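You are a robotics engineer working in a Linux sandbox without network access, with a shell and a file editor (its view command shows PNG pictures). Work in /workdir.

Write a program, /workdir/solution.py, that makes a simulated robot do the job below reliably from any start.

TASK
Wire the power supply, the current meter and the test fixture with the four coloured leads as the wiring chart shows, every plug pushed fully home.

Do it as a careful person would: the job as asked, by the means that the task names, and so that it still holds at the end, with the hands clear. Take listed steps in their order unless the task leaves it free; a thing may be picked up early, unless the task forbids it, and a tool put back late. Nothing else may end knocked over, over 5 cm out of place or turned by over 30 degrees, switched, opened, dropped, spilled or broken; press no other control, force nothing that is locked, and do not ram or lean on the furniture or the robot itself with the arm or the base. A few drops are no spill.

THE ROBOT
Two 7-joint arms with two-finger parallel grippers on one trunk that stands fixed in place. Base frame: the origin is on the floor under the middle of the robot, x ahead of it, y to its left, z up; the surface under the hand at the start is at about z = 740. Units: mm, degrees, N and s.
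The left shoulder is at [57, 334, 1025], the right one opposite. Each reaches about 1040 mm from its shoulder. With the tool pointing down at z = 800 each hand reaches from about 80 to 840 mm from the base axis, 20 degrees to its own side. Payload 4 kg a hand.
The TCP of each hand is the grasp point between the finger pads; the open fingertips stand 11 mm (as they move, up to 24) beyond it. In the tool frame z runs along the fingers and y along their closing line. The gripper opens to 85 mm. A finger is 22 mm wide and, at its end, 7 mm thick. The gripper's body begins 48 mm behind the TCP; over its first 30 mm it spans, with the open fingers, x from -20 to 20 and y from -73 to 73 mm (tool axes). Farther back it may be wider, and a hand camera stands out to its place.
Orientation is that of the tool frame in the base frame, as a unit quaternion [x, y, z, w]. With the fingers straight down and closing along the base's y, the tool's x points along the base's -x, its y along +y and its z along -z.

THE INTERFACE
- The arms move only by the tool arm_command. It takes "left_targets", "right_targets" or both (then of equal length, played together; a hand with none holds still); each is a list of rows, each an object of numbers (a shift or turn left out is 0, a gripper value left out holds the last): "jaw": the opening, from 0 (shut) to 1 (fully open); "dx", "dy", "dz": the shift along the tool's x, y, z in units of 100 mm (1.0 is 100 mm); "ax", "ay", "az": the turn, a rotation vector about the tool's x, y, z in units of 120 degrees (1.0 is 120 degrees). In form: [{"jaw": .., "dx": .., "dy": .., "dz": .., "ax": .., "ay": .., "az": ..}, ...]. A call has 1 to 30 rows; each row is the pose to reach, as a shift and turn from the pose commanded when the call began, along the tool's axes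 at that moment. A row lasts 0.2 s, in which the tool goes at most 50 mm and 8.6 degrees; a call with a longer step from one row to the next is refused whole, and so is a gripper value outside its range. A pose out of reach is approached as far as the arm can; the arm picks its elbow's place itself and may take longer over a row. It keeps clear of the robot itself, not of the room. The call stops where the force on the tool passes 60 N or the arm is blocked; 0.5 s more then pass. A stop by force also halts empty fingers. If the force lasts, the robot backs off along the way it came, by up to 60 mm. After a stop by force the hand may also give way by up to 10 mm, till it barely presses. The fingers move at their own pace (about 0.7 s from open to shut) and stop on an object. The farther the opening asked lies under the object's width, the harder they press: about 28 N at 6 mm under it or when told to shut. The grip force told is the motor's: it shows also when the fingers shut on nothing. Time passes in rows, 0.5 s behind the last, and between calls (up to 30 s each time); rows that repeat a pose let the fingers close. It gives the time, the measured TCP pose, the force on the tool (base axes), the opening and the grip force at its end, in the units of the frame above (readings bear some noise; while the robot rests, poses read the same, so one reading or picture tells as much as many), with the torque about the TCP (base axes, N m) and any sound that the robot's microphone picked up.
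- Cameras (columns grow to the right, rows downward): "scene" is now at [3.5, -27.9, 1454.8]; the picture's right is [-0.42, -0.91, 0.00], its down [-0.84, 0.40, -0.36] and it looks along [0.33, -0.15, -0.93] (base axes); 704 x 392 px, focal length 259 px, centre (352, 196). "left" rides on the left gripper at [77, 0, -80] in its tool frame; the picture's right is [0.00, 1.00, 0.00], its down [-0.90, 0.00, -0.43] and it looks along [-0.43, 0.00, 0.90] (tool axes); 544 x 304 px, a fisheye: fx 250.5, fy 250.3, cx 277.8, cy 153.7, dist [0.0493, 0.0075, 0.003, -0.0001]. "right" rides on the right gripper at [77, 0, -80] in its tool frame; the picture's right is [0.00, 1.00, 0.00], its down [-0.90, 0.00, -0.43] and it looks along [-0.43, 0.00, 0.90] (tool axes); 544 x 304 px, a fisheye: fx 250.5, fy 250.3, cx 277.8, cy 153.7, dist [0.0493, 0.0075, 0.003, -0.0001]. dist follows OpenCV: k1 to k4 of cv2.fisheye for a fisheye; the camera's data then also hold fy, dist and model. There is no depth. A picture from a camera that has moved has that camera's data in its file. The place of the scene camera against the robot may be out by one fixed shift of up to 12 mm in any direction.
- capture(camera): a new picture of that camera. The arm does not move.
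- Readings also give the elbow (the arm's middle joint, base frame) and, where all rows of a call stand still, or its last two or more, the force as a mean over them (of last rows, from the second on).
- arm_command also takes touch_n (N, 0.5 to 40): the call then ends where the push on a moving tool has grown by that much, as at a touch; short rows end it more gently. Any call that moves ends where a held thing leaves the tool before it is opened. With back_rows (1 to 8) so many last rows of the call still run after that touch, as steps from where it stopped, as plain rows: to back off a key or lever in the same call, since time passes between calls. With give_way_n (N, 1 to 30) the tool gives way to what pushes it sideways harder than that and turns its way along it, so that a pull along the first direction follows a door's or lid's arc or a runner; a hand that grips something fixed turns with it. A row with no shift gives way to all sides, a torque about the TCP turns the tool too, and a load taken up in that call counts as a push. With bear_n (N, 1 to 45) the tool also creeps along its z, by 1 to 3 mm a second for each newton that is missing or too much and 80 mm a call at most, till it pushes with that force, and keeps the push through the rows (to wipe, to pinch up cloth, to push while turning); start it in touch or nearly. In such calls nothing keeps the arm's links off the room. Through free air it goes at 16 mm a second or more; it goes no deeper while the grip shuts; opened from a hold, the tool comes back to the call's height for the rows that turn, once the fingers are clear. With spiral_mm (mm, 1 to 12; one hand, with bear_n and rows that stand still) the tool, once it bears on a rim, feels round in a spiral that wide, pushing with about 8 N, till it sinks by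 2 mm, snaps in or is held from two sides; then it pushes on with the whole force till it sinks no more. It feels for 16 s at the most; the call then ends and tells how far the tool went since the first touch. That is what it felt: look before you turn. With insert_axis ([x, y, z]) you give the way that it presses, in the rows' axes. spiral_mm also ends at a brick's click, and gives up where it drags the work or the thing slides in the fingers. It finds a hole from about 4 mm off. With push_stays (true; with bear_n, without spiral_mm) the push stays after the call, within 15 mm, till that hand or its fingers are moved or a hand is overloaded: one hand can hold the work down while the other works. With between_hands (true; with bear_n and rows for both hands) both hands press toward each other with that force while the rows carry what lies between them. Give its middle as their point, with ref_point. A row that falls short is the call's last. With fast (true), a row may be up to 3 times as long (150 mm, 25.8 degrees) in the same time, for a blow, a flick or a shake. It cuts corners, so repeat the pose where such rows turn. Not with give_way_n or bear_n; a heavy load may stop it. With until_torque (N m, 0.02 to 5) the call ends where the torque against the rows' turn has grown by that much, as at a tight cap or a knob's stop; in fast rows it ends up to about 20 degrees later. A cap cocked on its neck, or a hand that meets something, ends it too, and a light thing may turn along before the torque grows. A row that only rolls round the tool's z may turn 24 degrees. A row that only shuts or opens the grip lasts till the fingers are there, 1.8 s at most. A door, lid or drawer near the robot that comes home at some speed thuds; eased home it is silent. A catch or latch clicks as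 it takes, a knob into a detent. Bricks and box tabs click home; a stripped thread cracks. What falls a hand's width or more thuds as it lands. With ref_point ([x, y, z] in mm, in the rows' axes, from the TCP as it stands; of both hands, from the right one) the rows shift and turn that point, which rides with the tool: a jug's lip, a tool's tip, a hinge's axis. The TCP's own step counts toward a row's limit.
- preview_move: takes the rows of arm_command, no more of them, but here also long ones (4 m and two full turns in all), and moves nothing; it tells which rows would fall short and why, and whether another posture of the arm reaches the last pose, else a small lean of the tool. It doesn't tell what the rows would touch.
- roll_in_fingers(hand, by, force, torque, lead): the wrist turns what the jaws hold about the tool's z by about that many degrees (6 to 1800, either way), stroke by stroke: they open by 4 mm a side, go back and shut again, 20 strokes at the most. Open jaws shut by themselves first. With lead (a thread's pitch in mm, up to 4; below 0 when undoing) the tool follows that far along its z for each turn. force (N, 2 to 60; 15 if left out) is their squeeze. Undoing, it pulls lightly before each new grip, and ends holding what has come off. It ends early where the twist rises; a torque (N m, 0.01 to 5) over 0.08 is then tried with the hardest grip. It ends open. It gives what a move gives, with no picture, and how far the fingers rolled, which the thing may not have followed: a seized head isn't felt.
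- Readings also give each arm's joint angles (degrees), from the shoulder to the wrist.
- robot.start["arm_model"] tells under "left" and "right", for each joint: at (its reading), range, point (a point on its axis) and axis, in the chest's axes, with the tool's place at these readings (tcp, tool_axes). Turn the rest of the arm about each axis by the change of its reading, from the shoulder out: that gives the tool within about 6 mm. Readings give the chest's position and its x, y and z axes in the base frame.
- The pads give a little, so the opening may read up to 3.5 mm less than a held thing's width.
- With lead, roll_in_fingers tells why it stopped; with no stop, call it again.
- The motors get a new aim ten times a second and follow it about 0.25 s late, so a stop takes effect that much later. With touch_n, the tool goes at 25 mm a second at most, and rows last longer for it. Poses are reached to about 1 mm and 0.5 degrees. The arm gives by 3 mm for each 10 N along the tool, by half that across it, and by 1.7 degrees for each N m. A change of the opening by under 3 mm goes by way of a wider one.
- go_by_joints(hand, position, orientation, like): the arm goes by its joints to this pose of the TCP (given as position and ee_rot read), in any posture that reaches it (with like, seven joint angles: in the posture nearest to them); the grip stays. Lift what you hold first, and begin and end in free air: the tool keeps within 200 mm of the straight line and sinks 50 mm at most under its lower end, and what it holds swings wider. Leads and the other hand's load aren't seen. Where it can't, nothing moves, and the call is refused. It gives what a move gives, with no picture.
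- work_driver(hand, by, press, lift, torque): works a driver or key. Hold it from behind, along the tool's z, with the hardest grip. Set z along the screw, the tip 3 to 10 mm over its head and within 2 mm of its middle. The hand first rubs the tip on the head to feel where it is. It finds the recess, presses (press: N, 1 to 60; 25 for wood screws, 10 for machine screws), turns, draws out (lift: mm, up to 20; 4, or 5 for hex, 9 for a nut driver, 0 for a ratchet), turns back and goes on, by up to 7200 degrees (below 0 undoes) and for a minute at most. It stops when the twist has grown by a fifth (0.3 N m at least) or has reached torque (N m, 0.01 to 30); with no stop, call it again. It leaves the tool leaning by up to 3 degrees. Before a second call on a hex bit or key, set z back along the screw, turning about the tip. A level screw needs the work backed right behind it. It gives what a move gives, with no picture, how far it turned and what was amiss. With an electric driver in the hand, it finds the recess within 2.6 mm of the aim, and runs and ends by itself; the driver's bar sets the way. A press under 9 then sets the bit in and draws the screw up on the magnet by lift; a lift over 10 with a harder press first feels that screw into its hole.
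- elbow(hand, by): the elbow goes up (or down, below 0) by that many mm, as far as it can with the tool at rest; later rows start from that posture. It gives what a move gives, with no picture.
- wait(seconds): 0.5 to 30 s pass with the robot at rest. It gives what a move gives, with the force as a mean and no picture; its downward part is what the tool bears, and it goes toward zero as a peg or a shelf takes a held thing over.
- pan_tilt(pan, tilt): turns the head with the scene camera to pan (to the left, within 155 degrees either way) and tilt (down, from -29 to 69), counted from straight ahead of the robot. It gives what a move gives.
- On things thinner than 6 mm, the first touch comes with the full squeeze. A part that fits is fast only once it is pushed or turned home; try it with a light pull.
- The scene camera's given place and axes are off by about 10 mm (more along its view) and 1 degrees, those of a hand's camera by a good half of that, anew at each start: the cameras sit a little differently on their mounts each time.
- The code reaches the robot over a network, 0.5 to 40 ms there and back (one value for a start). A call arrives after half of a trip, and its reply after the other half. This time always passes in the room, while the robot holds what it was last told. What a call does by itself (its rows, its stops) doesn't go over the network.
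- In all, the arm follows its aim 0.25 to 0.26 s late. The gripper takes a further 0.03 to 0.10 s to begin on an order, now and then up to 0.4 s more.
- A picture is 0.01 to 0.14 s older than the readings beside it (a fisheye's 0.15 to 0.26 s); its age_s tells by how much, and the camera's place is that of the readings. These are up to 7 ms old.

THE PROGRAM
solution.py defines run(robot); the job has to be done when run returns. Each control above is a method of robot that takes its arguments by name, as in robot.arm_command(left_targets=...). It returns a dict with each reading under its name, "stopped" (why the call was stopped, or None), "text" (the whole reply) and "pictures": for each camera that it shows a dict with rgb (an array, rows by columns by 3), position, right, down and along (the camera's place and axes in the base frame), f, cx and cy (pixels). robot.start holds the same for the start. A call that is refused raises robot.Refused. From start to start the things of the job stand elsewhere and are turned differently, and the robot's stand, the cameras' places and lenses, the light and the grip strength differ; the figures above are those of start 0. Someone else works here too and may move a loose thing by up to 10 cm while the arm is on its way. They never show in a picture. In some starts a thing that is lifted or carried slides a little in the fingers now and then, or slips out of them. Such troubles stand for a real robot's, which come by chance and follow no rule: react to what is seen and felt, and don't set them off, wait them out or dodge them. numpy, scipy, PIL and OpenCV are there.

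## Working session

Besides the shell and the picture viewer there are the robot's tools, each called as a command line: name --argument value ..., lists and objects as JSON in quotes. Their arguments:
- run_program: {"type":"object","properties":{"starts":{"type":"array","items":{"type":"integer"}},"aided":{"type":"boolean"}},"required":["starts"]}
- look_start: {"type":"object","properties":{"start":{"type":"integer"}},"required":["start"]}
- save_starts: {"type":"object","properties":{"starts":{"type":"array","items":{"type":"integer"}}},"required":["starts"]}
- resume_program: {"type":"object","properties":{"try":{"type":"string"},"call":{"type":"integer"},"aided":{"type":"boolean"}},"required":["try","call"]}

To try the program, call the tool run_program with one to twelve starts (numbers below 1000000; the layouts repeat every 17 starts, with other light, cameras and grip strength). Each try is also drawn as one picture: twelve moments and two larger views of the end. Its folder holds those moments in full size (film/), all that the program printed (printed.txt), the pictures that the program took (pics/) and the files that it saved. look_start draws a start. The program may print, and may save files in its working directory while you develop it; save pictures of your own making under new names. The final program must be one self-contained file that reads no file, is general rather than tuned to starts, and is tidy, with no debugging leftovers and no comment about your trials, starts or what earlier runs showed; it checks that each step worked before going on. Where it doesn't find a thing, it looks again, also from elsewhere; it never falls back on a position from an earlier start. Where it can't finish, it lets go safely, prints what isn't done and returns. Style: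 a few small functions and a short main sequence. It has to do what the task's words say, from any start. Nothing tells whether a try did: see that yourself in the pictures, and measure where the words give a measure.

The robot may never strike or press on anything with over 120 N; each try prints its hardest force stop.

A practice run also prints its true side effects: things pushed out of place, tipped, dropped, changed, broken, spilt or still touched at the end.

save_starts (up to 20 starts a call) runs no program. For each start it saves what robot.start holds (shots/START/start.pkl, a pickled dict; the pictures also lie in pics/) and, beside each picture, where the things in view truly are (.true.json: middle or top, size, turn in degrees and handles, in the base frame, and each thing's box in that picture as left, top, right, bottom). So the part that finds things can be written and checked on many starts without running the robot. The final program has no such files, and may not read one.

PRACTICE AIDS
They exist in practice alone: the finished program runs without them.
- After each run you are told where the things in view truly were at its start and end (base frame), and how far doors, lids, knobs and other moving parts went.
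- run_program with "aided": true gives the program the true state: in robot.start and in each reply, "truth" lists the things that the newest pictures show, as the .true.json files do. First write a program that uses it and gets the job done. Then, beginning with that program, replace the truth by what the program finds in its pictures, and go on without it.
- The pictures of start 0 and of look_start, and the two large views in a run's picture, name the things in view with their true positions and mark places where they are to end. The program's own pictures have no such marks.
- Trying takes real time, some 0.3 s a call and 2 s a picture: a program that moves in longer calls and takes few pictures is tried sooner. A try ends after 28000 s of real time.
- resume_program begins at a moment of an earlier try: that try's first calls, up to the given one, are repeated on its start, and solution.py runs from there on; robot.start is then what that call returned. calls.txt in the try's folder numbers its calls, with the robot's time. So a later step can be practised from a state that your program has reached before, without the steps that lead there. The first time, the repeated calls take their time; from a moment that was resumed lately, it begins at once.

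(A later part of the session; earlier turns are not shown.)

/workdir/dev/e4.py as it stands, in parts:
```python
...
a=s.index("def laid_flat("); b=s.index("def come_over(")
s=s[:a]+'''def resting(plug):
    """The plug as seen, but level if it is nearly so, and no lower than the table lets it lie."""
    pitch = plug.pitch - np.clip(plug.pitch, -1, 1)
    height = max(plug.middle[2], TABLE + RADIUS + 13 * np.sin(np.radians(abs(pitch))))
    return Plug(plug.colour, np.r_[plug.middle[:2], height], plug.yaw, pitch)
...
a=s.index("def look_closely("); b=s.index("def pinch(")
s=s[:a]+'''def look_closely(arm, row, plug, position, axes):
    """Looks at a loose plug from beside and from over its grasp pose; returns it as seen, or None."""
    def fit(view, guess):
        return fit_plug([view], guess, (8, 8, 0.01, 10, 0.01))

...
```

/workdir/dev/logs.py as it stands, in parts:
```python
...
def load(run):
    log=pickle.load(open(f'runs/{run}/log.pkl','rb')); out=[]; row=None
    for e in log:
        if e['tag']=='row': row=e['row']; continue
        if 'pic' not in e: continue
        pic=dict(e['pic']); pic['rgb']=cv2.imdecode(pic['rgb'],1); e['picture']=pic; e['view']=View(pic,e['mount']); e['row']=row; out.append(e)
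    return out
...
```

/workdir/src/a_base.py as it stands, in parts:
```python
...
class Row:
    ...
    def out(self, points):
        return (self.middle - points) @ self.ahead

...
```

run_program --starts '[88,89,90,91,92,93,94,95,96,97,102,103]'

```text
start 88: the program ran to its end; ended at 481 s after 258 calls; force stops 0; side effects: none; picture: runs/020_start88/film.png
truly, at the start (base frame, mm): blue lead middle [329.0, 331.0, 742.0]; blue plug middle [458.0, 333.0, 746.0], turned -106.0 degrees; blue plug middle [436.0, 259.0, 746.0], turned -106.0 degrees; red lead middle [272.0, 138.0, 742.0]; red plug middle [382.0, 206.0, 746.0], turned -76.0 degrees; red plug middle [402.0, 130.0, 746.0], turned -76.0 degrees; black lead middle [307.0, 21.0, 742.0]; black plug middle [419.0, 85.0, 746.0], turned -77.0 degrees; black plug middle [436.0, 9.0, 746.0], turned -77.0 degrees; yellow lead middle [342.0, -95.0, 742.0]; yellow plug middle [463.0, -52.0, 746.0], turned -88.0 degrees; yellow plug middle [466.0, -130.0, 746.0], turned -88.0 degrees; flash module middle [404.0, 440.0, 767.0], turned -90.0 degrees; thumb nut middle [344.0, 410.0, 764.0], turned -90.0 degrees; large heat sink middle [505.0, 435.0, 755.0], turned -90.0 degrees; clock cell middle [358.0, 466.0, 758.0], turned -90.0 degrees
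truly, at the end (base frame, mm): blue lead middle [394.0, 137.0, 765.0]; blue plug middle [497.0, 17.0, 776.0], turned -91.0 degrees; blue plug middle [497.0, 243.0, 776.0], turned -90.0 degrees; red lead middle [390.0, 176.0, 760.0]; red plug middle [497.0, 277.0, 776.0], turned -90.0 degrees; red plug middle [497.0, 147.0, 776.0], turned -90.0 degrees; black lead middle [389.0, 95.0, 759.0]; black plug middle [497.0, 209.0, 776.0], turned -90.0 degrees; black plug middle [497.0, -17.0, 776.0], turned -90.0 degrees; yellow lead middle [399.0, 29.0, 764.0]; yellow plug middle [497.0, -51.0, 776.0], turned -90.0 degrees; yellow plug middle [497.0, 113.0, 776.0], turned -90.0 degrees; flash module middle [404.0, 440.0, 767.0], turned -90.0 degrees; clock cell middle [358.0, 466.0, 758.0], turned -90.0 degrees; thumb nut middle [344.0, 410.0, 764.0], turned -90.0 degrees; brown mailer back wall middle [447.0, -465.0, 741.0], turned to -0.0 degrees (shut 90.0, open 0.0)
truly, parts that move: brown mailer back wall turns from 90 (shut) to 0 (open) degrees: -0 at the start, -0 to -0 on the way, -0 at the end; brown mailer right back ear turns from 90 (shut) to 0 (open) degrees: 0 at the start, 0 to 0 on the way, 0 at the end; brown mailer lid turns from 90 (shut) to 0 (open) degrees: 0 at the start, 0 to 0 on the way, 0 at the end; brown mailer left inner wall turns from 90 (shut) to 0 (open) degrees: 0 at the start, 0 to 0 on the way, 0 at the end; brown mailer left wall top turns from 90 (shut) to 0 (open) degrees: 0 at the start, 0 to 0 on the way, 0 at the end
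All four leads are plugged in as the chart shows.

start 89: the program ran to its end; ended at 446 s after 242 calls; force stops 0; side effects: none; picture: runs/020_start89/film.png
truly, at the start (base frame, mm): blue lead middle [336.0, 140.0, 742.0]; blue plug middle [465.0, 134.0, 746.0], turned -110.0 degrees; blue plug middle [438.0, 61.0, 746.0], turned -110.0 degrees; red lead middle [385.0, -2.0, 742.0]; red plug middle [501.0, 62.0, 746.0], turned -84.0 degrees; red plug middle [509.0, -15.0, 746.0], turned -84.0 degrees; black lead middle [323.0, -207.0, 742.0]; black plug middle [413.0, -116.0, 746.0], turned -65.0 degrees; black plug middle [451.0, -184.0, 746.0], turned -63.0 degrees; yellow lead middle [316.0, -253.0, 744.0]; yellow plug middle [445.0, -255.0, 746.0], turned -100.0 degrees; yellow plug middle [426.0, -311.0, 746.0], turned -102.0 degrees; remote middle [550.0, -387.0, 748.0], turned -4.0 degrees; thumb nut middle [394.0, 210.0, 764.0], turned -90.0 degrees; flash module middle [454.0, 240.0, 767.0], turned -90.0 degrees; thumb nut middle [348.0, 210.0, 764.0], turned -90.0 degrees
truly, at the end (base frame, mm): blue lead middle [449.0, -68.0, 767.0]; blue plug middle [547.0, -183.0, 776.0], turned -90.0 degrees; blue plug middle [547.0, 43.0, 776.0], turned -90.0 degrees; red lead middle [443.0, 11.0, 759.0]; red plug middle [547.0, -53.0, 776.0], turned -90.0 degrees; red plug middle [547.0, 77.0, 776.0], turned -90.0 degrees; black lead middle [439.0, -102.0, 759.0]; black plug middle [547.0, 9.0, 776.0], turned -90.0 degrees; black plug middle [547.0, -217.0, 776.0], turned -90.0 degrees; yellow lead middle [431.0, -168.0, 758.0]; yellow plug middle [547.0, -87.0, 776.0], turned -90.0 degrees; yellow plug middle [548.0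, -251.0, 776.0], turned -90.0 degrees; brown mailer left inner wall middle [414.0, -482.0, 741.0], turned to 0.0 degrees (shut 90.0, open 0.0); brown mailer left wall top middle [414.0, -514.0, 741.0], turned to 0.0 degrees (shut 90.0, open 0.0); brown mailer left outer wall middle [414.0, -547.0, 741.0], turned to -0.0 degrees (shut 90.0, open 0.0); mainboard middle [485.0, 415.0, 762.0], turned -90.0 degrees
truly, parts that move: brown mailer left inner wall turns from 90 (shut) to 0 (open) degrees: 0 at the start, 0 to 0 on the way, 0 at the end; brown mailer left wall top turns from 90 (shut) to 0 (open) degrees: 0 at the start, 0 to 0 on the way, 0 at the end; brown mailer left outer wall turns from 90 (shut) to 0 (open) degrees: -0 at the start, -0 to -0 on the way, -0 at the end; brown mailer left front ear turns from 90 (shut) to 0 (open) degrees: -0 at the start, -0 to -0 on the way, -0 at the end
All four leads are plugged in as the chart shows.

start 90: the program ran to its end; ended at 447 s after 248 calls; force stops 0; side effects: none; picture: runs/020_start90/film.png
truly, at the start (base frame, mm): blue lead middle [318.0, 178.0, 742.0]; blue plug middle [440.0, 221.0, 746.0], turned -89.0 degrees; blue plug middle [442.0, 143.0, 746.0], turned -89.0 degrees; red lead middle [265.0, 53.0, 742.0]; red plug middle [387.0, 95.0, 746.0], turned -89.0 degrees; red plug middle [389.0, 17.0, 746.0], turned -88.0 degrees; black lead middle [344.0, -37.0, 742.0]; black plug middle [464.0, 19.0, 746.0], turned -89.0 degrees; black plug middle [466.0, -59.0, 746.0], turned -89.0 degrees; yellow lead middle [289.0, -178.0, 742.0]; yellow plug middle [417.0, -167.0, 746.0], turned -103.0 degrees; yellow plug middle [400.0, -243.0, 746.0], turned -103.0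 degrees; thumb nut middle [344.0, 310.0, 764.0], turned -90.0 degrees; flash module middle [404.0, 340.0, 767.0], turned -90.0 degrees; thumb nut middle [298.0, 310.0, 764.0], turned -90.0 degrees; large heat sink middle [505.0, 335.0, 755.0], turned -90.0 degrees
truly, at the end (base frame, mm): blue lead middle [405.0, 31.0, 767.0]; blue plug middle [497.0, -83.0, 776.0], turned -90.0 degrees; blue plug middle [497.0, 143.0, 776.0], turned -90.0 degrees; red lead middle [378.0, 114.0, 757.0]; red plug middle [497.0, 177.0, 776.0], turned -90.0 degrees; red plug middle [497.0, 47.0, 776.0], turned -90.0 degrees; black lead middle [412.0, -1.0, 764.0]; black plug middle [497.0, -117.0, 776.0], turned -90.0 degrees; black plug middle [497.0, 109.0, 776.0], turned -89.0 degrees; yellow lead middle [380.0, -68.0, 758.0]; yellow plug middle [497.0, 13.0, 776.0], turned -90.0 degrees; yellow plug middle [497.0, -151.0, 776.0], turned -90.0 degrees; mainboard middle [435.0, 515.0, 762.0], turned -90.0 degrees; brown mailer left back ear middle [446.0, -457.0, 741.0], turned to 0.0 degrees (shut 90.0, open 0.0); brown mailer left outer wall middle [364.0, -447.0, 741.0], turned to -0.0 degrees (shut 90.0, open 0.0); flash module middle [404.0, 340.0, 767.0], turned -90.0 degrees
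truly, parts that move: brown mailer left back ear turns from 90 (shut) to 0 (open) degrees: 0 at the start, 0 to 0 on the way, 0 at the end; brown mailer left outer wall turns from 90 (shut) to 0 (open) degrees: -0 at the start, -0 to -0 on the way, -0 at the end; brown mailer left wall top turns from 90 (shut) to 0 (open) degrees: 0 at the start, 0 to 0 on the way, 0 at the end; brown mailer back wall turns from 90 (shut) to 0 (open) degrees: -0 at the start, -0 to -0 on the way, -0 at the end; brown mailer left inner wall turns from 90 (shut) to 0 (open) degrees: 0 at the start, 0 to 0 on the way, 0 at the end; brown mailer left front ear turns from 90 (shut) to 0 (open) degrees: -0 at the start, -0 to -0 on the way, -0 at the end
All four leads are plugged in as the chart shows.

start 91: the program ran to its end; ended at 532 s after 290 calls; force stops 0; side effects: none; picture: runs/020_start91/film.png
truly, at the start (base frame, mm): blue lead middle [365.0, 216.0, 742.0]; blue plug middle [494.0, 215.0, 746.0], turned -108.0 degrees; blue plug middle [470.0, 141.0, 746.0], turned -108.0 degrees; red lead middle [350.0, 43.0, 742.0]; red plug middle [468.0, 95.0, 746.0], turned -83.0 degrees; red plug middle [476.0, 18.0, 746.0], turned -84.0 degrees; black lead middle [368.0, -52.0, 742.0]; black plug middle [490.0, -13.0, 746.0], turned -90.0 degrees; black plug middle [491.0, -91.0, 746.0], turned -90.0 degrees; yellow lead middle [392.0, -207.0, 742.0]; yellow plug middle [511.0, -158.0, 746.0], turned -86.0 degrees; yellow plug middle [517.0, -236.0, 746.0], turned -86.0 degrees; thumb nut middle [394.0, 310.0, 764.0], turned -90.0 degrees; thumb nut middle [348.0, 310.0, 764.0], turned -90.0 degrees; flash module middle [454.0, 340.0, 767.0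], turned -90.0 degrees; remote middle [550.0, -287.0, 748.0], turned -4.0 degrees
truly, at the end (base frame, mm): blue lead middle [444.0, 37.0, 765.0]; blue plug middle [547.0, -83.0, 776.0], turned -90.0 degrees; blue plug middle [547.0, 143.0, 776.0], turned -90.0 degrees; red lead middle [440.0, 76.0, 760.0]; red plug middle [547.0, 177.0, 776.0], turned -90.0 degrees; red plug middle [547.0, 47.0, 776.0], turned -90.0 degrees; black lead middle [439.0, -4.0, 759.0]; black plug middle [547.0, 109.0, 776.0], turned -90.0 degrees; black plug middle [548.0, -117.0, 776.0], turned -90.0 degrees; yellow lead middle [450.0, -72.0, 760.0]; yellow plug middle [548.0, -151.0, 776.0], turned -90.0 degrees; yellow plug middle [547.0, 13.0, 776.0], turned -90.0 degrees; brown mailer left outer wall middle [414.0, -447.0, 741.0], turned to -0.0 degrees (shut 90.0, open 0.0); mainboard middle [485.0, 515.0, 762.0], turned -90.0 degrees; brown mailer left wall top middle [414.0, -414.0, 741.0], turned to 0.0 degrees (shut 90.0, open 0.0); clock cell middle [408.0, 366.0, 758.0], turned -90.0 degrees
truly, parts that move: brown mailer left outer wall turns from 90 (shut) to 0 (open) degrees: -0 at the start, -0 to -0 on the way, -0 at the end; brown mailer left wall top turns from 90 (shut) to 0 (open) degrees: 0 at the start, 0 to 0 on the way, 0 at the end; brown mailer left back ear turns from 90 (shut) to 0 (open) degrees: 0 at the start, 0 to 0 on the way, 0 at the end; brown mailer left inner wall turns from 90 (shut) to 0 (open) degrees: 0 at the start, 0 to 0 on the way, 0 at the end
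All four leads are plugged in as the chart shows.

start 92: the program ran to its end; ended at 541 s after 279 calls; force stops 0; side effects: none; picture: runs/020_start92/film.png
truly, at the start (base frame, mm): blue lead middle [363.0, 235.0, 742.0]; blue plug middle [492.0, 239.0, 746.0], turned -109.0 degrees; blue plug middle [467.0, 165.0, 746.0], turned -109.0 degrees; red lead middle [353.0, 109.0, 742.0]; red plug middle [482.0, 117.0, 746.0], turned -104.0 degrees; red plug middle [464.0, 42.0, 746.0], turned -104.0 degrees; black lead middle [314.0, -94.0, 743.0]; black plug middle [410.0, -7.0, 746.0], turned -65.0 degrees; black plug middle [442.0, -78.0, 746.0], turned -65.0 degrees; yellow lead middle [367.0, -132.0, 743.0]; yellow plug middle [494.0, -151.0, 746.0], turned -116.0 degrees; yellow plug middle [460.0, -222.0, 746.0], turned -116.0 degrees; flash module middle [454.0, 340.0, 767.0], turned -90.0 degrees; thumb nut middle [394.0, 310.0, 764.0], turned -90.0 degrees; thumb nut middle [348.0, 310.0, 764.0], turned -90.0 degrees; clock cell middle [408.0, 366.0, 758.0], turned -90.0 degrees
truly, at the end (base frame, mm): blue lead middle [449.0, 31.0, 777.0]; blue plug middle [547.0, -83.0, 776.0], turned -90.0 degrees; blue plug middle [547.0, 143.0, 776.0], turned -90.0 degrees; red lead middle [428.0, 108.0, 757.0]; red plug middle [547.0, 177.0, 776.0], turned -90.0 degrees; red plug middle [547.0, 47.0, 776.0], turned -90.0 degrees; black lead middle [439.0, -5.0, 758.0]; black plug middle [547.0, 109.0, 776.0], turned -90.0 degrees; black plug middle [547.0, -117.0, 776.0], turned -90.0 degrees; yellow lead middle [453.0, -62.0, 762.0]; yellow plug middle [547.0, -151.0, 776.0], turned -90.0 degrees; yellow plug middle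 [547.0, 13.0, 776.0], turned -90.0 degrees; brown mailer left outer wall middle [414.0, -447.0, 741.0], turned to -0.0 degrees (shut 90.0, open 0.0); mainboard middle [485.0, 515.0, 762.0], turned -90.0 degrees; clock cell middle [408.0, 366.0, 758.0], turned -90.0 degrees; brown mailer left wall top middle [414.0, -414.0, 741.0], turned to 0.0 degrees (shut 90.0, open 0.0)
truly, parts that move: brown mailer left inner wall turns from 90 (shut) to 0 (open) degrees: 0 at the start, 0 to 0 on the way, 0 at the end; brown mailer left outer wall turns from 90 (shut) to 0 (open) degrees: -0 at the start, -0 to -0 on the way, -0 at the end; brown mailer left wall top turns from 90 (shut) to 0 (open) degrees: 0 at the start, 0 to 0 on the way, 0 at the end; brown mailer left back ear turns from 90 (shut) to 0 (open) degrees: 0 at the start, 0 to 0 on the way, 0 at the end
All four leads are plugged in as the chart shows.

start 93: the program ran to its end; ended at 508 s after 276 calls; force stops 0; side effects: none; picture: runs/020_start93/film.png
truly, at the start (base frame, mm): blue lead middle [343.0, 136.0, 744.0]; blue plug middle [466.0, 172.0, 746.0], turned -89.0 degrees; blue plug middle [466.0, 94.0, 746.0], turned -92.0 degrees; red lead middle [340.0, 63.0, 742.0]; red plug middle [465.0, 30.0, 746.0], turned -122.0 degrees; red plug middle [423.0, -36.0, 746.0], turned -122.0 degrees; black lead middle [383.0, -87.0, 743.0]; black plug middle [508.0, -57.0, 746.0], turned -94.0 degrees; black plug middle [503.0, -134.0, 746.0], turned -94.0 degrees; yellow lead middle [390.0, -119.0, 742.0]; yellow plug middle [524.0, -89.0, 746.0], turned -89.0 degrees; yellow plug middle [501.0, -166.0, 746.0], turned -95.0 degrees; flash module middle [454.0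, 290.0, 767.0], turned -90.0 degrees; thumb nut middle [394.0, 260.0, 764.0], turned -90.0 degrees; large heat sink middle [555.0, 285.0, 755.0], turned -90.0 degrees; remote middle [550.0, -337.0, 748.0], turned -4.0 degrees
truly, at the end (base frame, mm): blue lead middle [444.0, -13.0, 765.0]; blue plug middle [547.0, -133.0, 776.0], turned -90.0 degrees; blue plug middle [547.0, 93.0, 776.0], turned -90.0 degrees; red lead middle [440.0, 25.0, 760.0]; red plug middle [547.0, 127.0, 776.0], turned -90.0 degrees; red plug middle [547.0, -3.0, 776.0], turned -90.0 degrees; black lead middle [439.0, -53.0, 758.0]; black plug middle [547.0, 59.0, 776.0], turned -90.0 degrees; black plug middle [547.0, -167.0, 776.0], turned -90.0 degrees; yellow lead middle [451.0, -117.0, 762.0]; yellow plug middle [547.0, -201.0, 776.0], turned -90.0 degrees; yellow plug middle [547.0, -37.0, 776.0], turned -90.0 degrees; brown mailer left wall top middle [414.0, -464.0, 741.0], turned to 0.0 degrees (shut 90.0, open 0.0); brown mailer left outer wall middle [414.0, -497.0, 741.0], turned to -0.0 degrees (shut 90.0, open 0.0); mainboard middle [485.0, 465.0, 762.0], turned -90.0 degrees; brown mailer left inner wall middle [414.0, -432.0, 741.0], turned to 0.0 degrees (shut 90.0, open 0.0)
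truly, parts that move: brown mailer left inner wall turns from 90 (shut) to 0 (open) degrees: 0 at the start, 0 to 0 on the way, 0 at the end; brown mailer left wall top turns from 90 (shut) to 0 (open) degrees: 0 at the start, 0 to 0 on the way, 0 at the end; brown mailer left outer wall turns from 90 (shut) to 0 (open) degrees: -0 at the start, -0 to -0 on the way, -0 at the end; brown mailer left back ear turns from 90 (shut) to 0 (open) degrees: 0 at the start, 0 to 0 on the way, 0 at the end
All four leads are plugged in as the chart shows.

start 94: the program ran to its end; ended at 571 s after 285 calls; force stops 0; side effects: none; picture: runs/020_start94/film.png
truly, at the start (base frame, mm): blue lead middle [281.0, 145.0, 742.0]; blue plug middle [380.0, 226.0, 746.0], turned -66.0 degrees; blue plug middle [412.0, 155.0, 746.0], turned -70.0 degrees; red lead middle [255.0, 121.0, 745.0]; red plug middle [377.0, 175.0, 746.0], turned -83.0 degrees; red plug middle [376.0, 102.0, 746.0], turned -75.0 degrees; black lead middle [323.0, 50.0, 742.0]; black plug middle [454.0, 45.0, 746.0], turned -105.0 degrees; black plug middle [424.0, -27.0, 746.0], turned -111.0 degrees; yellow lead middle [256.0, -151.0, 742.0]; yellow plug middle [340.0, -52.0, 746.0], turned -58.0 degrees; yellow plug middle [381.0, -118.0, 746.0], turned -58.0 degrees; remote middle [500.0, -287.0, 748.0], turned -4.0 degrees; wiring chart middle [733.0, -73.0, 873.0], turned -87.0 degrees; thumb nut middle [344.0, 310.0, 764.0], turned -90.0 degrees; dongle middle [575.0, -367.0, 748.0], turned -95.0 degrees
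truly, at the end (base frame, mm): blue lead middle [403.0, 29.0, 768.0]; blue plug middle [497.0, -83.0, 776.0], turned -90.0 degrees; blue plug middle [497.0, 143.0, 776.0], turned -90.0 degrees; red lead middle [378.0, 112.0, 757.0]; red plug middle [497.0, 177.0, 776.0], turned -90.0 degrees; red plug middle [497.0, 47.0, 776.0], turned -90.0 degrees; black lead middle [412.0, -1.0, 763.0]; black plug middle [497.0, -117.0, 776.0], turned -91.0 degrees; black plug middle [497.0, 109.0, 776.0], turned -90.0 degrees; yellow lead middle [381.0, -70.0, 758.0]; yellow plug middle [497.0, 13.0, 776.0], turned -90.0 degrees; yellow plug middle [497.0, -151.0, 776.0], turned -90.0 degrees; mainboard middle [435.0, 515.0, 762.0], turned -90.0 degrees; brown mailer left back ear middle [446.0, -457.0, 741.0], turned to 0.0 degrees (shut 90.0, open 0.0); brown mailer left outer wall middle [364.0, -447.0, 741.0], turned to -0.0 degrees (shut 90.0, open 0.0); flash module middle [404.0, 340.0, 767.0], turned -90.0 degrees
truly, parts that move: brown mailer left back ear turns from 90 (shut) to 0 (open) degrees: 0 at the start, 0 to 0 on the way, 0 at the end; brown mailer left outer wall turns from 90 (shut) to 0 (open) degrees: -0 at the start, -0 to -0 on the way, -0 at the end; brown mailer left wall top turns from 90 (shut) to 0 (open) degrees: 0 at the start, 0 to 0 on the way, 0 at the end; brown mailer back wall turns from 90 (shut) to 0 (open) degrees: -0 at the start, -0 to -0 on the way, -0 at the end; brown mailer left inner wall turns from 90 (shut) to 0 (open) degrees: 0 at the start, 0 to 0 on the way, 0 at the end
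All four leads are plugged in as the chart shows.

start 95: the program ran to its end; ended at 503 s after 255 calls; force stops 0; side effects: none; picture: runs/020_start95/film.png
truly, at the start (base frame, mm): blue lead middle [391.0, 108.0, 742.0]; blue plug middle [519.0, 121.0, 746.0], turned -102.0 degrees; blue plug middle [503.0, 45.0, 746.0], turned -102.0 degrees; red lead middle [428.0, 66.0, 743.0]; red plug middle [556.0, 84.0, 746.0], turned -100.0 degrees; red plug middle [542.0, 7.0, 746.0], turned -100.0 degrees; black lead middle [347.0, -122.0, 742.0]; black plug middle [453.0, -50.0, 746.0], turned -73.0 degrees; black plug middle [476.0, -124.0, 746.0], turned -73.0 degrees; yellow lead middle [438.0, -254.0, 742.0]; yellow plug middle [560.0, -213.0, 746.0], turned -89.0 degrees; yellow plug middle [562.0, -291.0, 746.0], turned -89.0 degrees; thumb nut middle [444.0, 210.0, 764.0], turned -90.0 degrees; flash module middle [504.0, 240.0, 767.0], turned -90.0 degrees; thumb nut middle [398.0, 210.0, 764.0], turned -90.0 degrees; clock cell middle [458.0, 266.0, 758.0], turned -90.0 degrees
truly, at the end (base frame, mm): blue lead middle [499.0, -67.0, 768.0]; blue plug middle [597.0, -183.0, 776.0], turned -90.0 degrees; blue plug middle [597.0, 43.0, 776.0], turned -90.0 degrees; red lead middle [494.0, 8.0, 758.0]; red plug middle [597.0, -53.0, 776.0], turned -90.0 degrees; red plug middle [597.0, 77.0, 776.0], turned -90.0 degrees; black lead middle [494.0, -99.0, 765.0]; black plug middle [598.0, -217.0, 776.0], turned -90.0 degrees; black plug middle [597.0, 9.0, 776.0], turned 100.0 degrees; yellow lead middle [499.0, -172.0, 763.0]; yellow plug middle [598.0, -251.0, 776.0], turned -90.0 degrees; yellow plug middle [597.0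, -87.0, 776.0], turned -90.0 degrees; brown mailer left inner wall middle [464.0, -482.0, 741.0], turned to 0.0 degrees (shut 90.0, open 0.0); brown mailer left wall top middle [464.0, -514.0, 741.0], turned to 0.0 degrees (shut 90.0, open 0.0); brown mailer left outer wall middle [464.0, -547.0, 741.0], turned to -0.0 degrees (shut 90.0, open 0.0); brown mailer left front ear middle [383.0, -556.0, 741.0], turned to -0.0 degrees (shut 90.0, open 0.0)
truly, parts that move: brown mailer left inner wall turns from 90 (shut) to 0 (open) degrees: 0 at the start, 0 to 0 on the way, 0 at the end; brown mailer left wall top turns from 90 (shut) to 0 (open) degrees: 0 at the start, 0 to 0 on the way, 0 at the end; brown mailer left outer wall turns from 90 (shut) to 0 (open) degrees: -0 at the start, -0 to -0 on the way, -0 at the end; brown mailer left front ear turns from 90 (shut) to 0 (open) degrees: -0 at the start, -0 to -0 on the way, -0 at the end
All four leads are plugged in as the chart shows.

start 96: the program ran to its end; ended at 455 s after 245 calls; force stops 0; side effects: none; picture: runs/020_start96/film.png
truly, at the start (base frame, mm): blue lead middle [287.0, 235.0, 742.0]; blue plug middle [415.0, 254.0, 746.0], turned -99.0 degrees; blue plug middle [402.0, 177.0, 746.0], turned -99.0 degrees; red lead middle [329.0, 46.0, 742.0]; red plug middle [443.0, 108.0, 746.0], turned -78.0 degrees; red plug middle [457.0, 32.0, 746.0], turned -79.0 degrees; black lead middle [248.0, 65.0, 744.0]; black plug middle [377.0, 59.0, 746.0], turned -111.0 degrees; black plug middle [351.0, -12.0, 746.0], turned -110.0 degrees; yellow lead middle [331.0, -207.0, 742.0]; yellow plug middle [436.0, -132.0, 746.0], turned -72.0 degrees; yellow plug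 middle [460.0, -206.0, 746.0], turned -72.0 degrees; remote middle [500.0, -287.0, 748.0], turned -4.0 degrees; wiring chart middle [731.0, 61.0, 873.0], turned -92.0 degrees; thumb nut middle [344.0, 310.0, 764.0], turned -90.0 degrees; flash module middle [404.0, 340.0, 767.0], turned -90.0 degrees
truly, at the end (base frame, mm): blue lead middle [398.0, 34.0, 765.0]; blue plug middle [497.0, -83.0, 776.0], turned -90.0 degrees; blue plug middle [497.0, 143.0, 776.0], turned -90.0 degrees; red lead middle [392.0, 74.0, 760.0]; red plug middle [497.0, 177.0, 776.0], turned -90.0 degrees; red plug middle [497.0, 47.0, 776.0], turned -90.0 degrees; black lead middle [414.0, -2.0, 761.0]; black plug middle [498.0, -117.0, 776.0], turned -90.0 degrees; black plug middle [497.0, 109.0, 776.0], turned -90.0 degrees; yellow lead middle [400.0, -73.0, 760.0]; yellow plug middle [497.0, -151.0, 776.0], turned -90.0 degrees; yellow plug middle [497.0, 13.0, 776.0], turned -90.0 degrees; mainboard middle [435.0, 515.0, 762.0], turned -90.0 degrees; brown mailer left back ear middle [446.0, -456.0, 741.0], turned to 0.0 degrees (shut 90.0, open 0.0); brown mailer left outer wall middle [364.0, -447.0, 741.0], turned to -0.0 degrees (shut 90.0, open 0.0); flash module middle [404.0, 340.0, 767.0], turned -90.0 degrees
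truly, parts that move: brown mailer left back ear turns from 90 (shut) to 0 (open) degrees: 0 at the start, 0 to 0 on the way, 0 at the end; brown mailer left outer wall turns from 90 (shut) to 0 (open) degrees: -0 at the start, -0 to -0 on the way, -0 at the end; brown mailer left wall top turns from 90 (shut) to 0 (open) degrees: 0 at the start, 0 to 0 on the way, 0 at the end; brown mailer back wall turns from 90 (shut) to 0 (open) degrees: -0 at the start, -0 to -0 on the way, -0 at the end; brown mailer left inner wall turns from 90 (shut) to 0 (open) degrees: 0 at the start, 0 to 0 on the way, 0 at the end
All four leads are plugged in as the chart shows.

start 97: the program ran to its end; ended at 452 s after 248 calls; force stops 0; side effects: none; picture: runs/020_start97/film.png
truly, at the start (base frame, mm): blue lead middle [330.0, 210.0, 742.0]; blue plug middle [459.0, 216.0, 746.0], turned -105.0 degrees; blue plug middle [439.0, 141.0, 746.0], turned -105.0 degrees; red lead middle [335.0, 65.0, 742.0]; red plug middle [459.0, 101.0, 746.0], turned -91.0 degrees; red plug middle [457.0, 23.0, 746.0], turned -91.0 degrees; black lead middle [246.0, -91.0, 742.0]; black plug middle [349.0, -12.0, 746.0], turned -70.0 degrees; black plug middle [375.0, -86.0, 746.0], turned -70.0 degrees; yellow lead middle [252.0, -198.0, 742.0]; yellow plug middle [372.0, -151.0, 746.0], turned -86.0 degrees; yellow plug middle [377.0, -229.0, 746.0], turned -86.0 degrees; thumb nut middle [344.0, 310.0, 764.0], turned -90.0 degrees; flash module middle [404.0, 340.0, 767.0], turned -90.0 degrees; thumb nut middle [298.0, 310.0, 764.0], turned -90.0 degrees; large heat sink middle [505.0, 335.0, 755.0], turned -90.0 degrees
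truly, at the end (base frame, mm): blue lead middle [394.0, 37.0, 765.0]; blue plug middle [497.0, -83.0, 776.0], turned -90.0 degrees; blue plug middle [497.0, 143.0, 776.0], turned -90.0 degrees; red lead middle [390.0, 76.0, 761.0]; red plug middle [497.0, 177.0, 776.0], turned -90.0 degrees; red plug middle [497.0, 47.0, 776.0], turned -90.0 degrees; black lead middle [389.0, -6.0, 759.0]; black plug middle [497.0, 109.0, 776.0], turned -90.0 degrees; black plug middle [497.0, -117.0, 776.0], turned -90.0 degrees; yellow lead middle [380.0, -68.0, 758.0]; yellow plug middle [497.0, 13.0, 776.0], turned -90.0 degrees; yellow plug middle [497.0, -151.0, 776.0], turned -90.0 degrees; mainboard middle [435.0, 515.0, 762.0], turned -90.0 degrees; brown mailer left back ear middle [446.0, -457.0, 741.0], turned to 0.0 degrees (shut 90.0, open 0.0); brown mailer left outer wall middle [364.0, -447.0, 741.0], turned to -0.0 degrees (shut 90.0, open 0.0); flash module middle [404.0, 340.0, 767.0], turned -90.0 degrees
truly, parts that move: brown mailer left inner wall turns from 90 (shut) to 0 (open) degrees: 0 at the start, 0 to 0 on the way, 0 at the end; brown mailer left back ear turns from 90 (shut) to 0 (open) degrees: 0 at the start, 0 to 0 on the way, 0 at the end; brown mailer left outer wall turns from 90 (shut) to 0 (open) degrees: -0 at the start, -0 to -0 on the way, -0 at the end; brown mailer left wall top turns from 90 (shut) to 0 (open) degrees: 0 at the start, 0 to 0 on the way, 0 at the end; brown mailer back wall turns from 90 (shut) to 0 (open) degrees: -0 at the start, -0 to -0 on the way, -0 at the end; brown mailer left front ear turns from 90 (shut) to 0 (open) degrees: -0 at the start, -0 to -0 on the way, -0 at the end
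All four leads are plugged in as the chart shows.

start 102: the program ran to its end; ended at 505 s after 267 calls; force stops 0; side effects: none; picture: runs/020_start102/film.png
truly, at the start (base frame, mm): blue lead middle [294.0, 209.0, 742.0]; blue plug middle [423.0, 216.0, 746.0], turned -104.0 degrees; blue plug middle [403.0, 140.0, 746.0], turned -104.0 degrees; red lead middle [324.0, 88.0, 742.0]; red plug middle [453.0, 102.0, 746.0], turned -101.0 degrees; red plug middle [437.0, 26.0, 746.0], turned -101.0 degrees; black lead middle [246.0, 11.0, 742.0]; black plug middle [373.0, -8.0, 746.0], turned -116.0 degrees; black plug middle [339.0, -78.0, 746.0], turned -116.0 degrees; yellow lead middle [327.0, -172.0, 742.0]; yellow plug middle [402.0, -68.0, 746.0], turned -53.0 degrees; yellow plug middle [449.0, -130.0, 746.0], turned -53.0 degrees; large heat sink middle [505.0, 335.0, 755.0], turned -90.0 degrees; flash module middle [404.0, 340.0, 767.0], turned -90.0 degrees; remote middle [500.0, -287.0, 748.0], turned -4.0 degrees; thumb nut middle [344.0, 310.0, 764.0], turned -90.0 degrees
truly, at the end (base frame, mm): blue lead middle [394.0, 37.0, 765.0]; blue plug middle [497.0, -83.0, 776.0], turned -90.0 degrees; blue plug middle [497.0, 143.0, 776.0], turned -90.0 degrees; red lead middle [390.0, 76.0, 760.0]; red plug middle [497.0, 177.0, 776.0], turned -90.0 degrees; red plug middle [497.0, 47.0, 776.0], turned -90.0 degrees; black lead middle [389.0, -4.0, 759.0]; black plug middle [497.0, 109.0, 776.0], turned -90.0 degrees; black plug middle [497.0, -117.0, 776.0], turned -90.0 degrees; yellow lead middle [400.0, -72.0, 761.0]; yellow plug middle [497.0, -151.0, 776.0], turned -90.0 degrees; yellow plug middle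 [497.0, 13.0, 776.0], turned -90.0 degrees; mainboard middle [435.0, 515.0, 762.0], turned -90.0 degrees; brown mailer left back ear middle [446.0, -456.0, 741.0], turned to 0.0 degrees (shut 90.0, open 0.0); brown mailer left outer wall middle [364.0, -447.0, 741.0], turned to -0.0 degrees (shut 90.0, open 0.0); flash module middle [404.0, 340.0, 767.0], turned -90.0 degrees
truly, parts that move: brown mailer left back ear turns from 90 (shut) to 0 (open) degrees: 0 at the start, 0 to 0 on the way, 0 at the end; brown mailer left outer wall turns from 90 (shut) to 0 (open) degrees: -0 at the start, -0 to -0 on the way, -0 at the end; brown mailer left wall top turns from 90 (shut) to 0 (open) degrees: 0 at the start, 0 to 0 on the way, 0 at the end; brown mailer back wall turns from 90 (shut) to 0 (open) degrees: -0 at the start, -0 to -0 on the way, -0 at the end; brown mailer left inner wall turns from 90 (shut) to 0 (open) degrees: 0 at the start, 0 to 0 on the way, 0 at the end
All four leads are plugged in as the chart shows.

start 103: the program ran to its end; ended at 652 s after 319 calls; force stops 0; side effects: none; picture: runs/020_start103/film.png
truly, at the start (base frame, mm): blue lead middle [419.0, 115.0, 744.0]; blue plug middle [522.0, 190.0, 746.0], turned -74.0 degrees; blue plug middle [550.0, 114.0, 746.0], turned -75.0 degrees; red lead middle [400.0, 116.0, 743.0]; red plug middle [526.0, 153.0, 746.0], turned -86.0 degrees; red plug middle [521.0, 73.0, 746.0], turned -94.0 degrees; black lead middle [308.0, 99.0, 740.0]; black plug middle [443.0, 114.0, 746.0], turned -96.0 degrees; black plug middle [415.0, 45.0, 746.0], turned -96.0 degrees; yellow lead middle [416.0, -59.0, 742.0]; yellow plug middle [542.0, -86.0, 746.0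], turned -120.0 degrees; yellow plug middle [504.0, -153.0, 746.0], turned -120.0 degrees; thumb nut middle [444.0, 360.0, 764.0], turned -90.0 degrees; thumb nut middle [398.0, 360.0, 764.0], turned -90.0 degrees; flash module middle [504.0, 390.0, 767.0], turned -90.0 degrees; clock cell middle [458.0, 416.0, 758.0], turned -90.0 degrees
truly, at the end (base frame, mm): blue lead middle [500.0, 75.0, 768.0]; blue plug middle [597.0, -33.0, 776.0], turned -90.0 degrees; blue plug middle [597.0, 193.0, 776.0], turned -90.0 degrees; red lead middle [481.0, 168.0, 757.0]; red plug middle [597.0, 227.0, 776.0], turned -90.0 degrees; red plug middle [597.0, 97.0, 776.0], turned -90.0 degrees; black lead middle [495.0, 56.0, 769.0]; black plug middle [597.0, -67.0, 776.0], turned -90.0 degrees; black plug middle [597.0, 159.0, 776.0], turned 90.0 degrees; yellow lead middle [497.0, -18.0, 769.0]; yellow plug middle [597.0, -101.0, 776.0], turned -90.0 degrees; yellow plug middle [597.0, 63.0, 776.0], turned -90.0 degrees; processor middle [406.0, 414.0, 761.0], turned -90.0 degrees; thumb nut middle [398.0, 360.0, 764.0], turned -90.0 degrees; thumb nut middle [444.0, 360.0, 764.0], turned -90.0 degrees; flash module middle [504.0, 390.0, 767.0], turned -90.0 degrees
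truly, parts that move: brown mailer front wall turns from 90 (shut) to 0 (open) degrees: 0 at the start, 0 to 0 on the way, 0 at the end; brown mailer left front ear turns from 90 (shut) to 0 (open) degrees: -0 at the start, -0 to -0 on the way, -0 at the end; brown mailer left outer wall turns from 90 (shut) to 0 (open) degrees: -0 at the start, -0 to -0 on the way, -0 at the end; brown mailer left inner wall turns from 90 (shut) to 0 (open) degrees: 0 at the start, 0 to 0 on the way, 0 at the end; brown mailer left wall top turns from 90 (shut) to 0 (open) degrees: 0 at the start, 0 to 0 on the way, 0 at the end
All four leads are plugged in as the chart shows.
```

```bash
cd /workdir; ls runs/020_start95/pics | tail -6; ls runs/020_start103/pics | tail -6; python3 - <<'E'
import cv2,glob,numpy as np
rows=[]
for r in ('020_start95','020_start103'):
    fs=sorted(glob.glob(f'runs/{r}/pics/*.png'))[-2:]
    print(fs)
    rows.append(np.hstack([cv2.resize(cv2.imread(f)[::-1,::-1][40:260,100:444],None,fx=2.6,fy=2.6,interpolation=cv2.INTER_CUBIC) for f in fs]))
cv2.imwrite('tmp/a.png',np.vstack(rows))
E
cat $(ls shots/0/pics/*.true.json | head -1) | head -c 1500
```

```text
275_right.json
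275_right.png
287_right.json
287_right.png
289_right.json
289_right.png
346_left.json
346_left.png
355_left.json
355_left.png
357_left.json
357_left.png
['runs/020_start95/pics/287_right.png', 'runs/020_start95/pics/289_right.png']
['runs/020_start103/pics/355_left.png', 'runs/020_start103/pics/357_left.png']
{"time_s": 0.0, "things": [{"name": "blue lead", "centre": [294.0, 209.0, 742.0], "corners": [[220.0, 207.0, 742.0], [373.0, 148.0, 746.0], [392.0, 224.0, 746.0], [238.0, 251.0, 742.0]], "top_z": 746.0, "box": [178, -80, 260, 50]}, {"name": "blue plug", "centre": [423.0, 216.0, 746.0], "size": [12.0, 12.0, 47.0], "yaw": -104.0, "tilt": 90, "foot_top_z": [740.0, 752.0], "box": [224, 46, 238, 87]}, {"name": "blue plug", "centre": [403.0, 140.0, 746.0], "size": [12.0, 12.0, 47.0], "yaw": -104.0, "tilt": 90, "foot_top_z": [740.0, 752.0], "box": [171, 36, 185, 76]}, {"name": "red lead", "centre": [324.0, 88.0, 742.0], "corners": [[254.0, 74.0, 742.0], [406.0, 32.0, 746.0], [422.0, 108.0, 746.0], [266.0, 128.0, 742.0]], "top_z": 746.0, "box": [103, -51, 180, 79]}, {"name": "red plug", "centre": [453.0, 102.0, 746.0], "size": [12.0, 12.0, 47.0], "yaw": -101.0, "tilt": 90, "foot_top_z": [740.0, 752.0], "box": [152, 73, 163, 111]}, {"name": "red plug", "centre": [437.0, 26.0, 746.0], "size": [12.0, 12.0, 47.0], "yaw": -101.0, "tilt": 90, "foot_top_z": [740.0, 752.0], "box": [107, 67, 120, 105]}, {"name": "black lead", "centre": [246.0, 11.0, 742.0], "corners": [[173.0, 15.0, 741.0], [311.0, -65.0, 746.0], [345.0, 5.0, 746.0], [205.0, 62.0, 742.0]], "top_z": 746.0, "box": [53, -91, 140, 42]}, {"name": "black plug", "centre": [373.0, -9.0, 746.0], "size": [12.0, 12.0, 47.0], "yaw": -116.0, "tilt": 90, "foot_top_z": [740.0, 752.0], "box": [84, 30, 99, 67]}, {"name": "black plug",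 "centre
```

View /workdir/tmp/a.png

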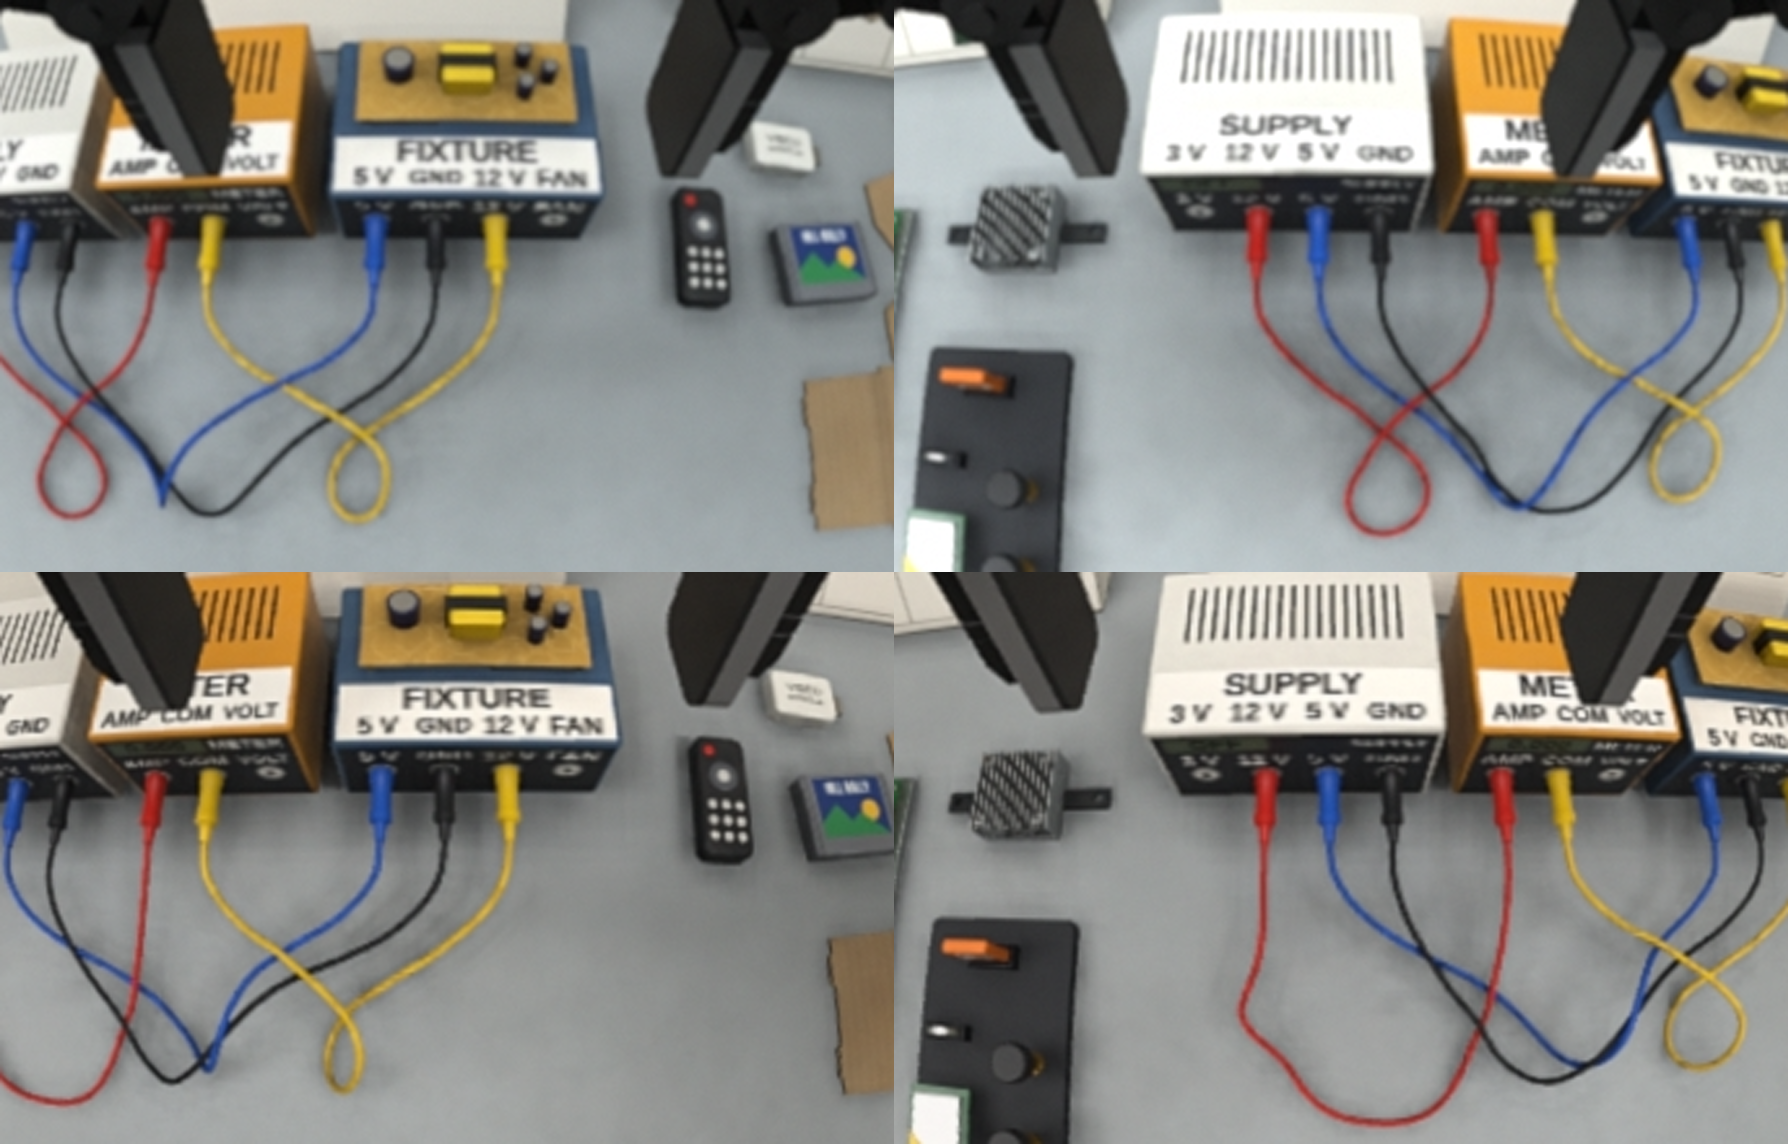

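```bash
cd /workdir; cut -d' ' -f4- runs/020_start*/calls.txt | sort | uniq -c | sort -rn | head; cat runs/020_start95/pics/287_right.json | head -c 700; echo; sed -n 30,62p runs/020_start97/calls.txt | tr '\n' ';'; echo; ls runs/020_start97/pics/*.png | xargs -n1 basename | tr '\n' ' '
```

```text
   2319 arm_command
    680 capture
    213 go_by_joints
{"position": [456.4, -216.0, 1106.4], "right": [-0.0036, 1.0, -0.0019], "down": [0.9544, 0.004, 0.2985], "along": [0.2985, -0.0007, -0.9544], "f": 250.5, "cx": 277.8, "cy": 153.7, "fy": 250.3, "dist": [0.0493, 0.0075, 0.003, -0.0001], "model": "fisheye", "age_s": 0.153}
30 55.1 s arm_command;31 55.1 s capture;32 67.3 s go_by_joints;33 73.0 s go_by_joints;34 74.1 s arm_command;35 74.1 s capture;36 75.3 s arm_command;37 77.0 s arm_command;38 77.0 s capture;39 78.0 s arm_command;40 78.8 s arm_command;41 81.3 s arm_command;42 82.2 s arm_command;43 85.0 s arm_command;44 86.5 s arm_command;45 86.5 s capture;46 89.4 s arm_command;47 90.8 s arm_command;48 91.5 s arm_command;49 94.2 s arm_command;50 98.0 s arm_command;51 99.0 s arm_command;52 100.3 s arm_command;53 101.2 s arm_command;54 102.7 s arm_command;55 102.8 s capture;56 104.9 s arm_command;57 104.9 s capture;58 113.0 s go_by_joints;59 114.2 s arm_command;60 114.2 s capture;61 115.3 s arm_command;62 117.0 s arm_command;
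000_left.png 000_right.png 000_scene.png 005_right.png 008_right.png 011_right.png 013_right.png 016_right.png 018_right.png 024_left.png 026_left.png 029_left.png 031_left.png 033_left.png 036_left.png 038_left.png 044_right.png 047_right.png 056_right.png 068_right.png 071_right.png 075_right.png 078_right.png 089_right.png 101_right.png 103_right.png 107_right.png 110_right.png 119_right.png 131_right.png 133_right.png 138_left.png 141_left.png 148_left.png 162_left.png 164_left.png 168_left.png 171_left.png 179_left.png 192_left.png 194_left.png 197_left.png 200_left.png 208_left.png 221_left.png 224_left.png 227_left.png 230_left.png 239_left.png 252_left.png 254_left.png 258_right.png 262_right.png 271_right.png 282_right.png 284_right.png 
```

```bash
cd /workdir; cat > dev/rounds.py <<'E'
import sys,glob,json,os
for r in sorted(sys.argv[1:],key=lambda r:int(r.split('start')[1])):
    calls=[l.split()[-1] for l in open(f'runs/{r}/calls.txt')]
    idx=[i for i,c in enumerate(calls) if c=='capture']
    fs=[f for f in sorted(glob.glob(f'runs/{r}/pics/*.json')) if not os.path.basename(f).startswith('000')]
    assert len(fs)==len(idx),(r,len(fs),len(idx))
    z=[json.load(open(f))['position'][2] for f in fs]
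    s='';out=[];last=None;cur=[]
    for k in range(11,len(z)):
        if z[k]>1075:
            if last is not None and idx[k]-idx[k-1]>2:
                out.append(f"{len(cur)}p+{idx[k]-idx[k-1]-2}"+(f"[{os.path.basename(cur[-1])[:3]}]" if cur and not(len(cur)==3 and idx[k]-idx[k-1]-2 in(7,8)) else ''))
            elif last is not None and k>12 and z[k-2]>1075 and idx[k]-idx[k-2]<=4: out.append('look')
            cur=[];last=k
        else: cur.append(fs[k])
    print(r,len(out),' '.join(out))
E
python3 dev/rounds.py $(ls runs | grep ^020)
```

```text
020_start88 9 3p+9[056] 3p+10[088] 3p+10[121] 3p+10[152] 3p+10[181] 3p+10[209] 0p+11 3p+7 3p+10[279]
020_start89 8 3p+10[055] 3p+10[087] 3p+10[117] 3p+10[148] 3p+10[180] 3p+9[210] 3p+10[238] 3p+7
020_start90 8 3p+8 3p+10[087] 3p+9[120] 3p+8 3p+9[180] 3p+10[209] 3p+9[238] 3p+10[269]
020_start91 11 3p+10[054] 3p+9[087] 3p+10[117] 3p+10[147] 2p+9[169] 0p+11 3p+10[216] 3p+9[245] 0p+11 3p+10[288] 3p+7
020_start92 10 3p+9[054] 3p+10[085] 0p+12 0p+10 3p+10[151] 3p+10[182] 3p+8 3p+10[240] 3p+10[270] 3p+10[299]
020_start93 9 2p+10[045] 3p+10[081] 3p+10[111] 3p+9[142] 3p+10[174] 3p+10[202] 3p+10[235] 3p+10[267] 3p+10[296]
020_start94 10 3p+10[055] 3p+8 2p+11[110] 3p+9[143] 3p+8 2p+8[193] 3p+10[219] 3p+10[248] 3p+8 3p+10[307]
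020_start95 8 3p+10[056] 3p+10[089] 3p+10[121] 3p+8 3p+10[181] 3p+10[211] 3p+10[244] 3p+10[275]
020_start96 8 3p+10[053] 3p+10[089] 3p+7 3p+8 3p+9[179] 3p+10[210] 3p+9[239] 3p+10[267]
020_start97 8 3p+8 3p+8 3p+8 3p+10[148] 3p+10[179] 3p+10[208] 3p+10[239] 3p+9[271]
020_start102 9 2p+12[045] 3p+8 3p+10[111] 3p+10[140] 3p+10[170] 3p+10[200] 3p+7 3p+10[256] 3p+10[288]
020_start103 13 2p+10[046] 3p+10[080] 3p+10[111] 3p+8 2p+4[162] 0p+11 0p+10 3p+7 0p+13 3p+10[260] 3p+10[289] 3p+8 3p+7
```

```bash
cd /workdir; python3 - <<'E'
import cv2,glob,numpy as np,os,json
def strip(r,n):
    fs=sorted(glob.glob(f'runs/{r}/pics/*.png')); k=[i for i,f in enumerate(fs) if os.path.basename(f).startswith(f'{n:03d}')][0]
    y=json.load(open(fs[k][:-3]+'json'))['position'][1]
    def near(c): return min(c,key=lambda f:abs(json.load(open(f[:-3]+'json'))['position'][1]-y))
    sel=[near(fs[k-3:k-1]),fs[k],near(fs[k+1:k+3])]
    ims=[]
    for f in sel:
        im=cv2.imread(f)[::-1,::-1].copy()
        im=cv2.resize(im[20:290,92:452],None,fx=1.5,fy=1.5,interpolation=cv2.INTER_CUBIC)
        cv2.putText(im,r[4:]+' '+os.path.basename(f),(5,20),0,0.6,(0,0,255),2); ims.append(im)
    return np.hstack(ims)
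cv2.imwrite('tmp/a.png',np.vstack([strip('020_start91',169),strip('020_start94',110),strip('020_start94',193),strip('020_start103',162)]))
E
```

```text
(no output)
```

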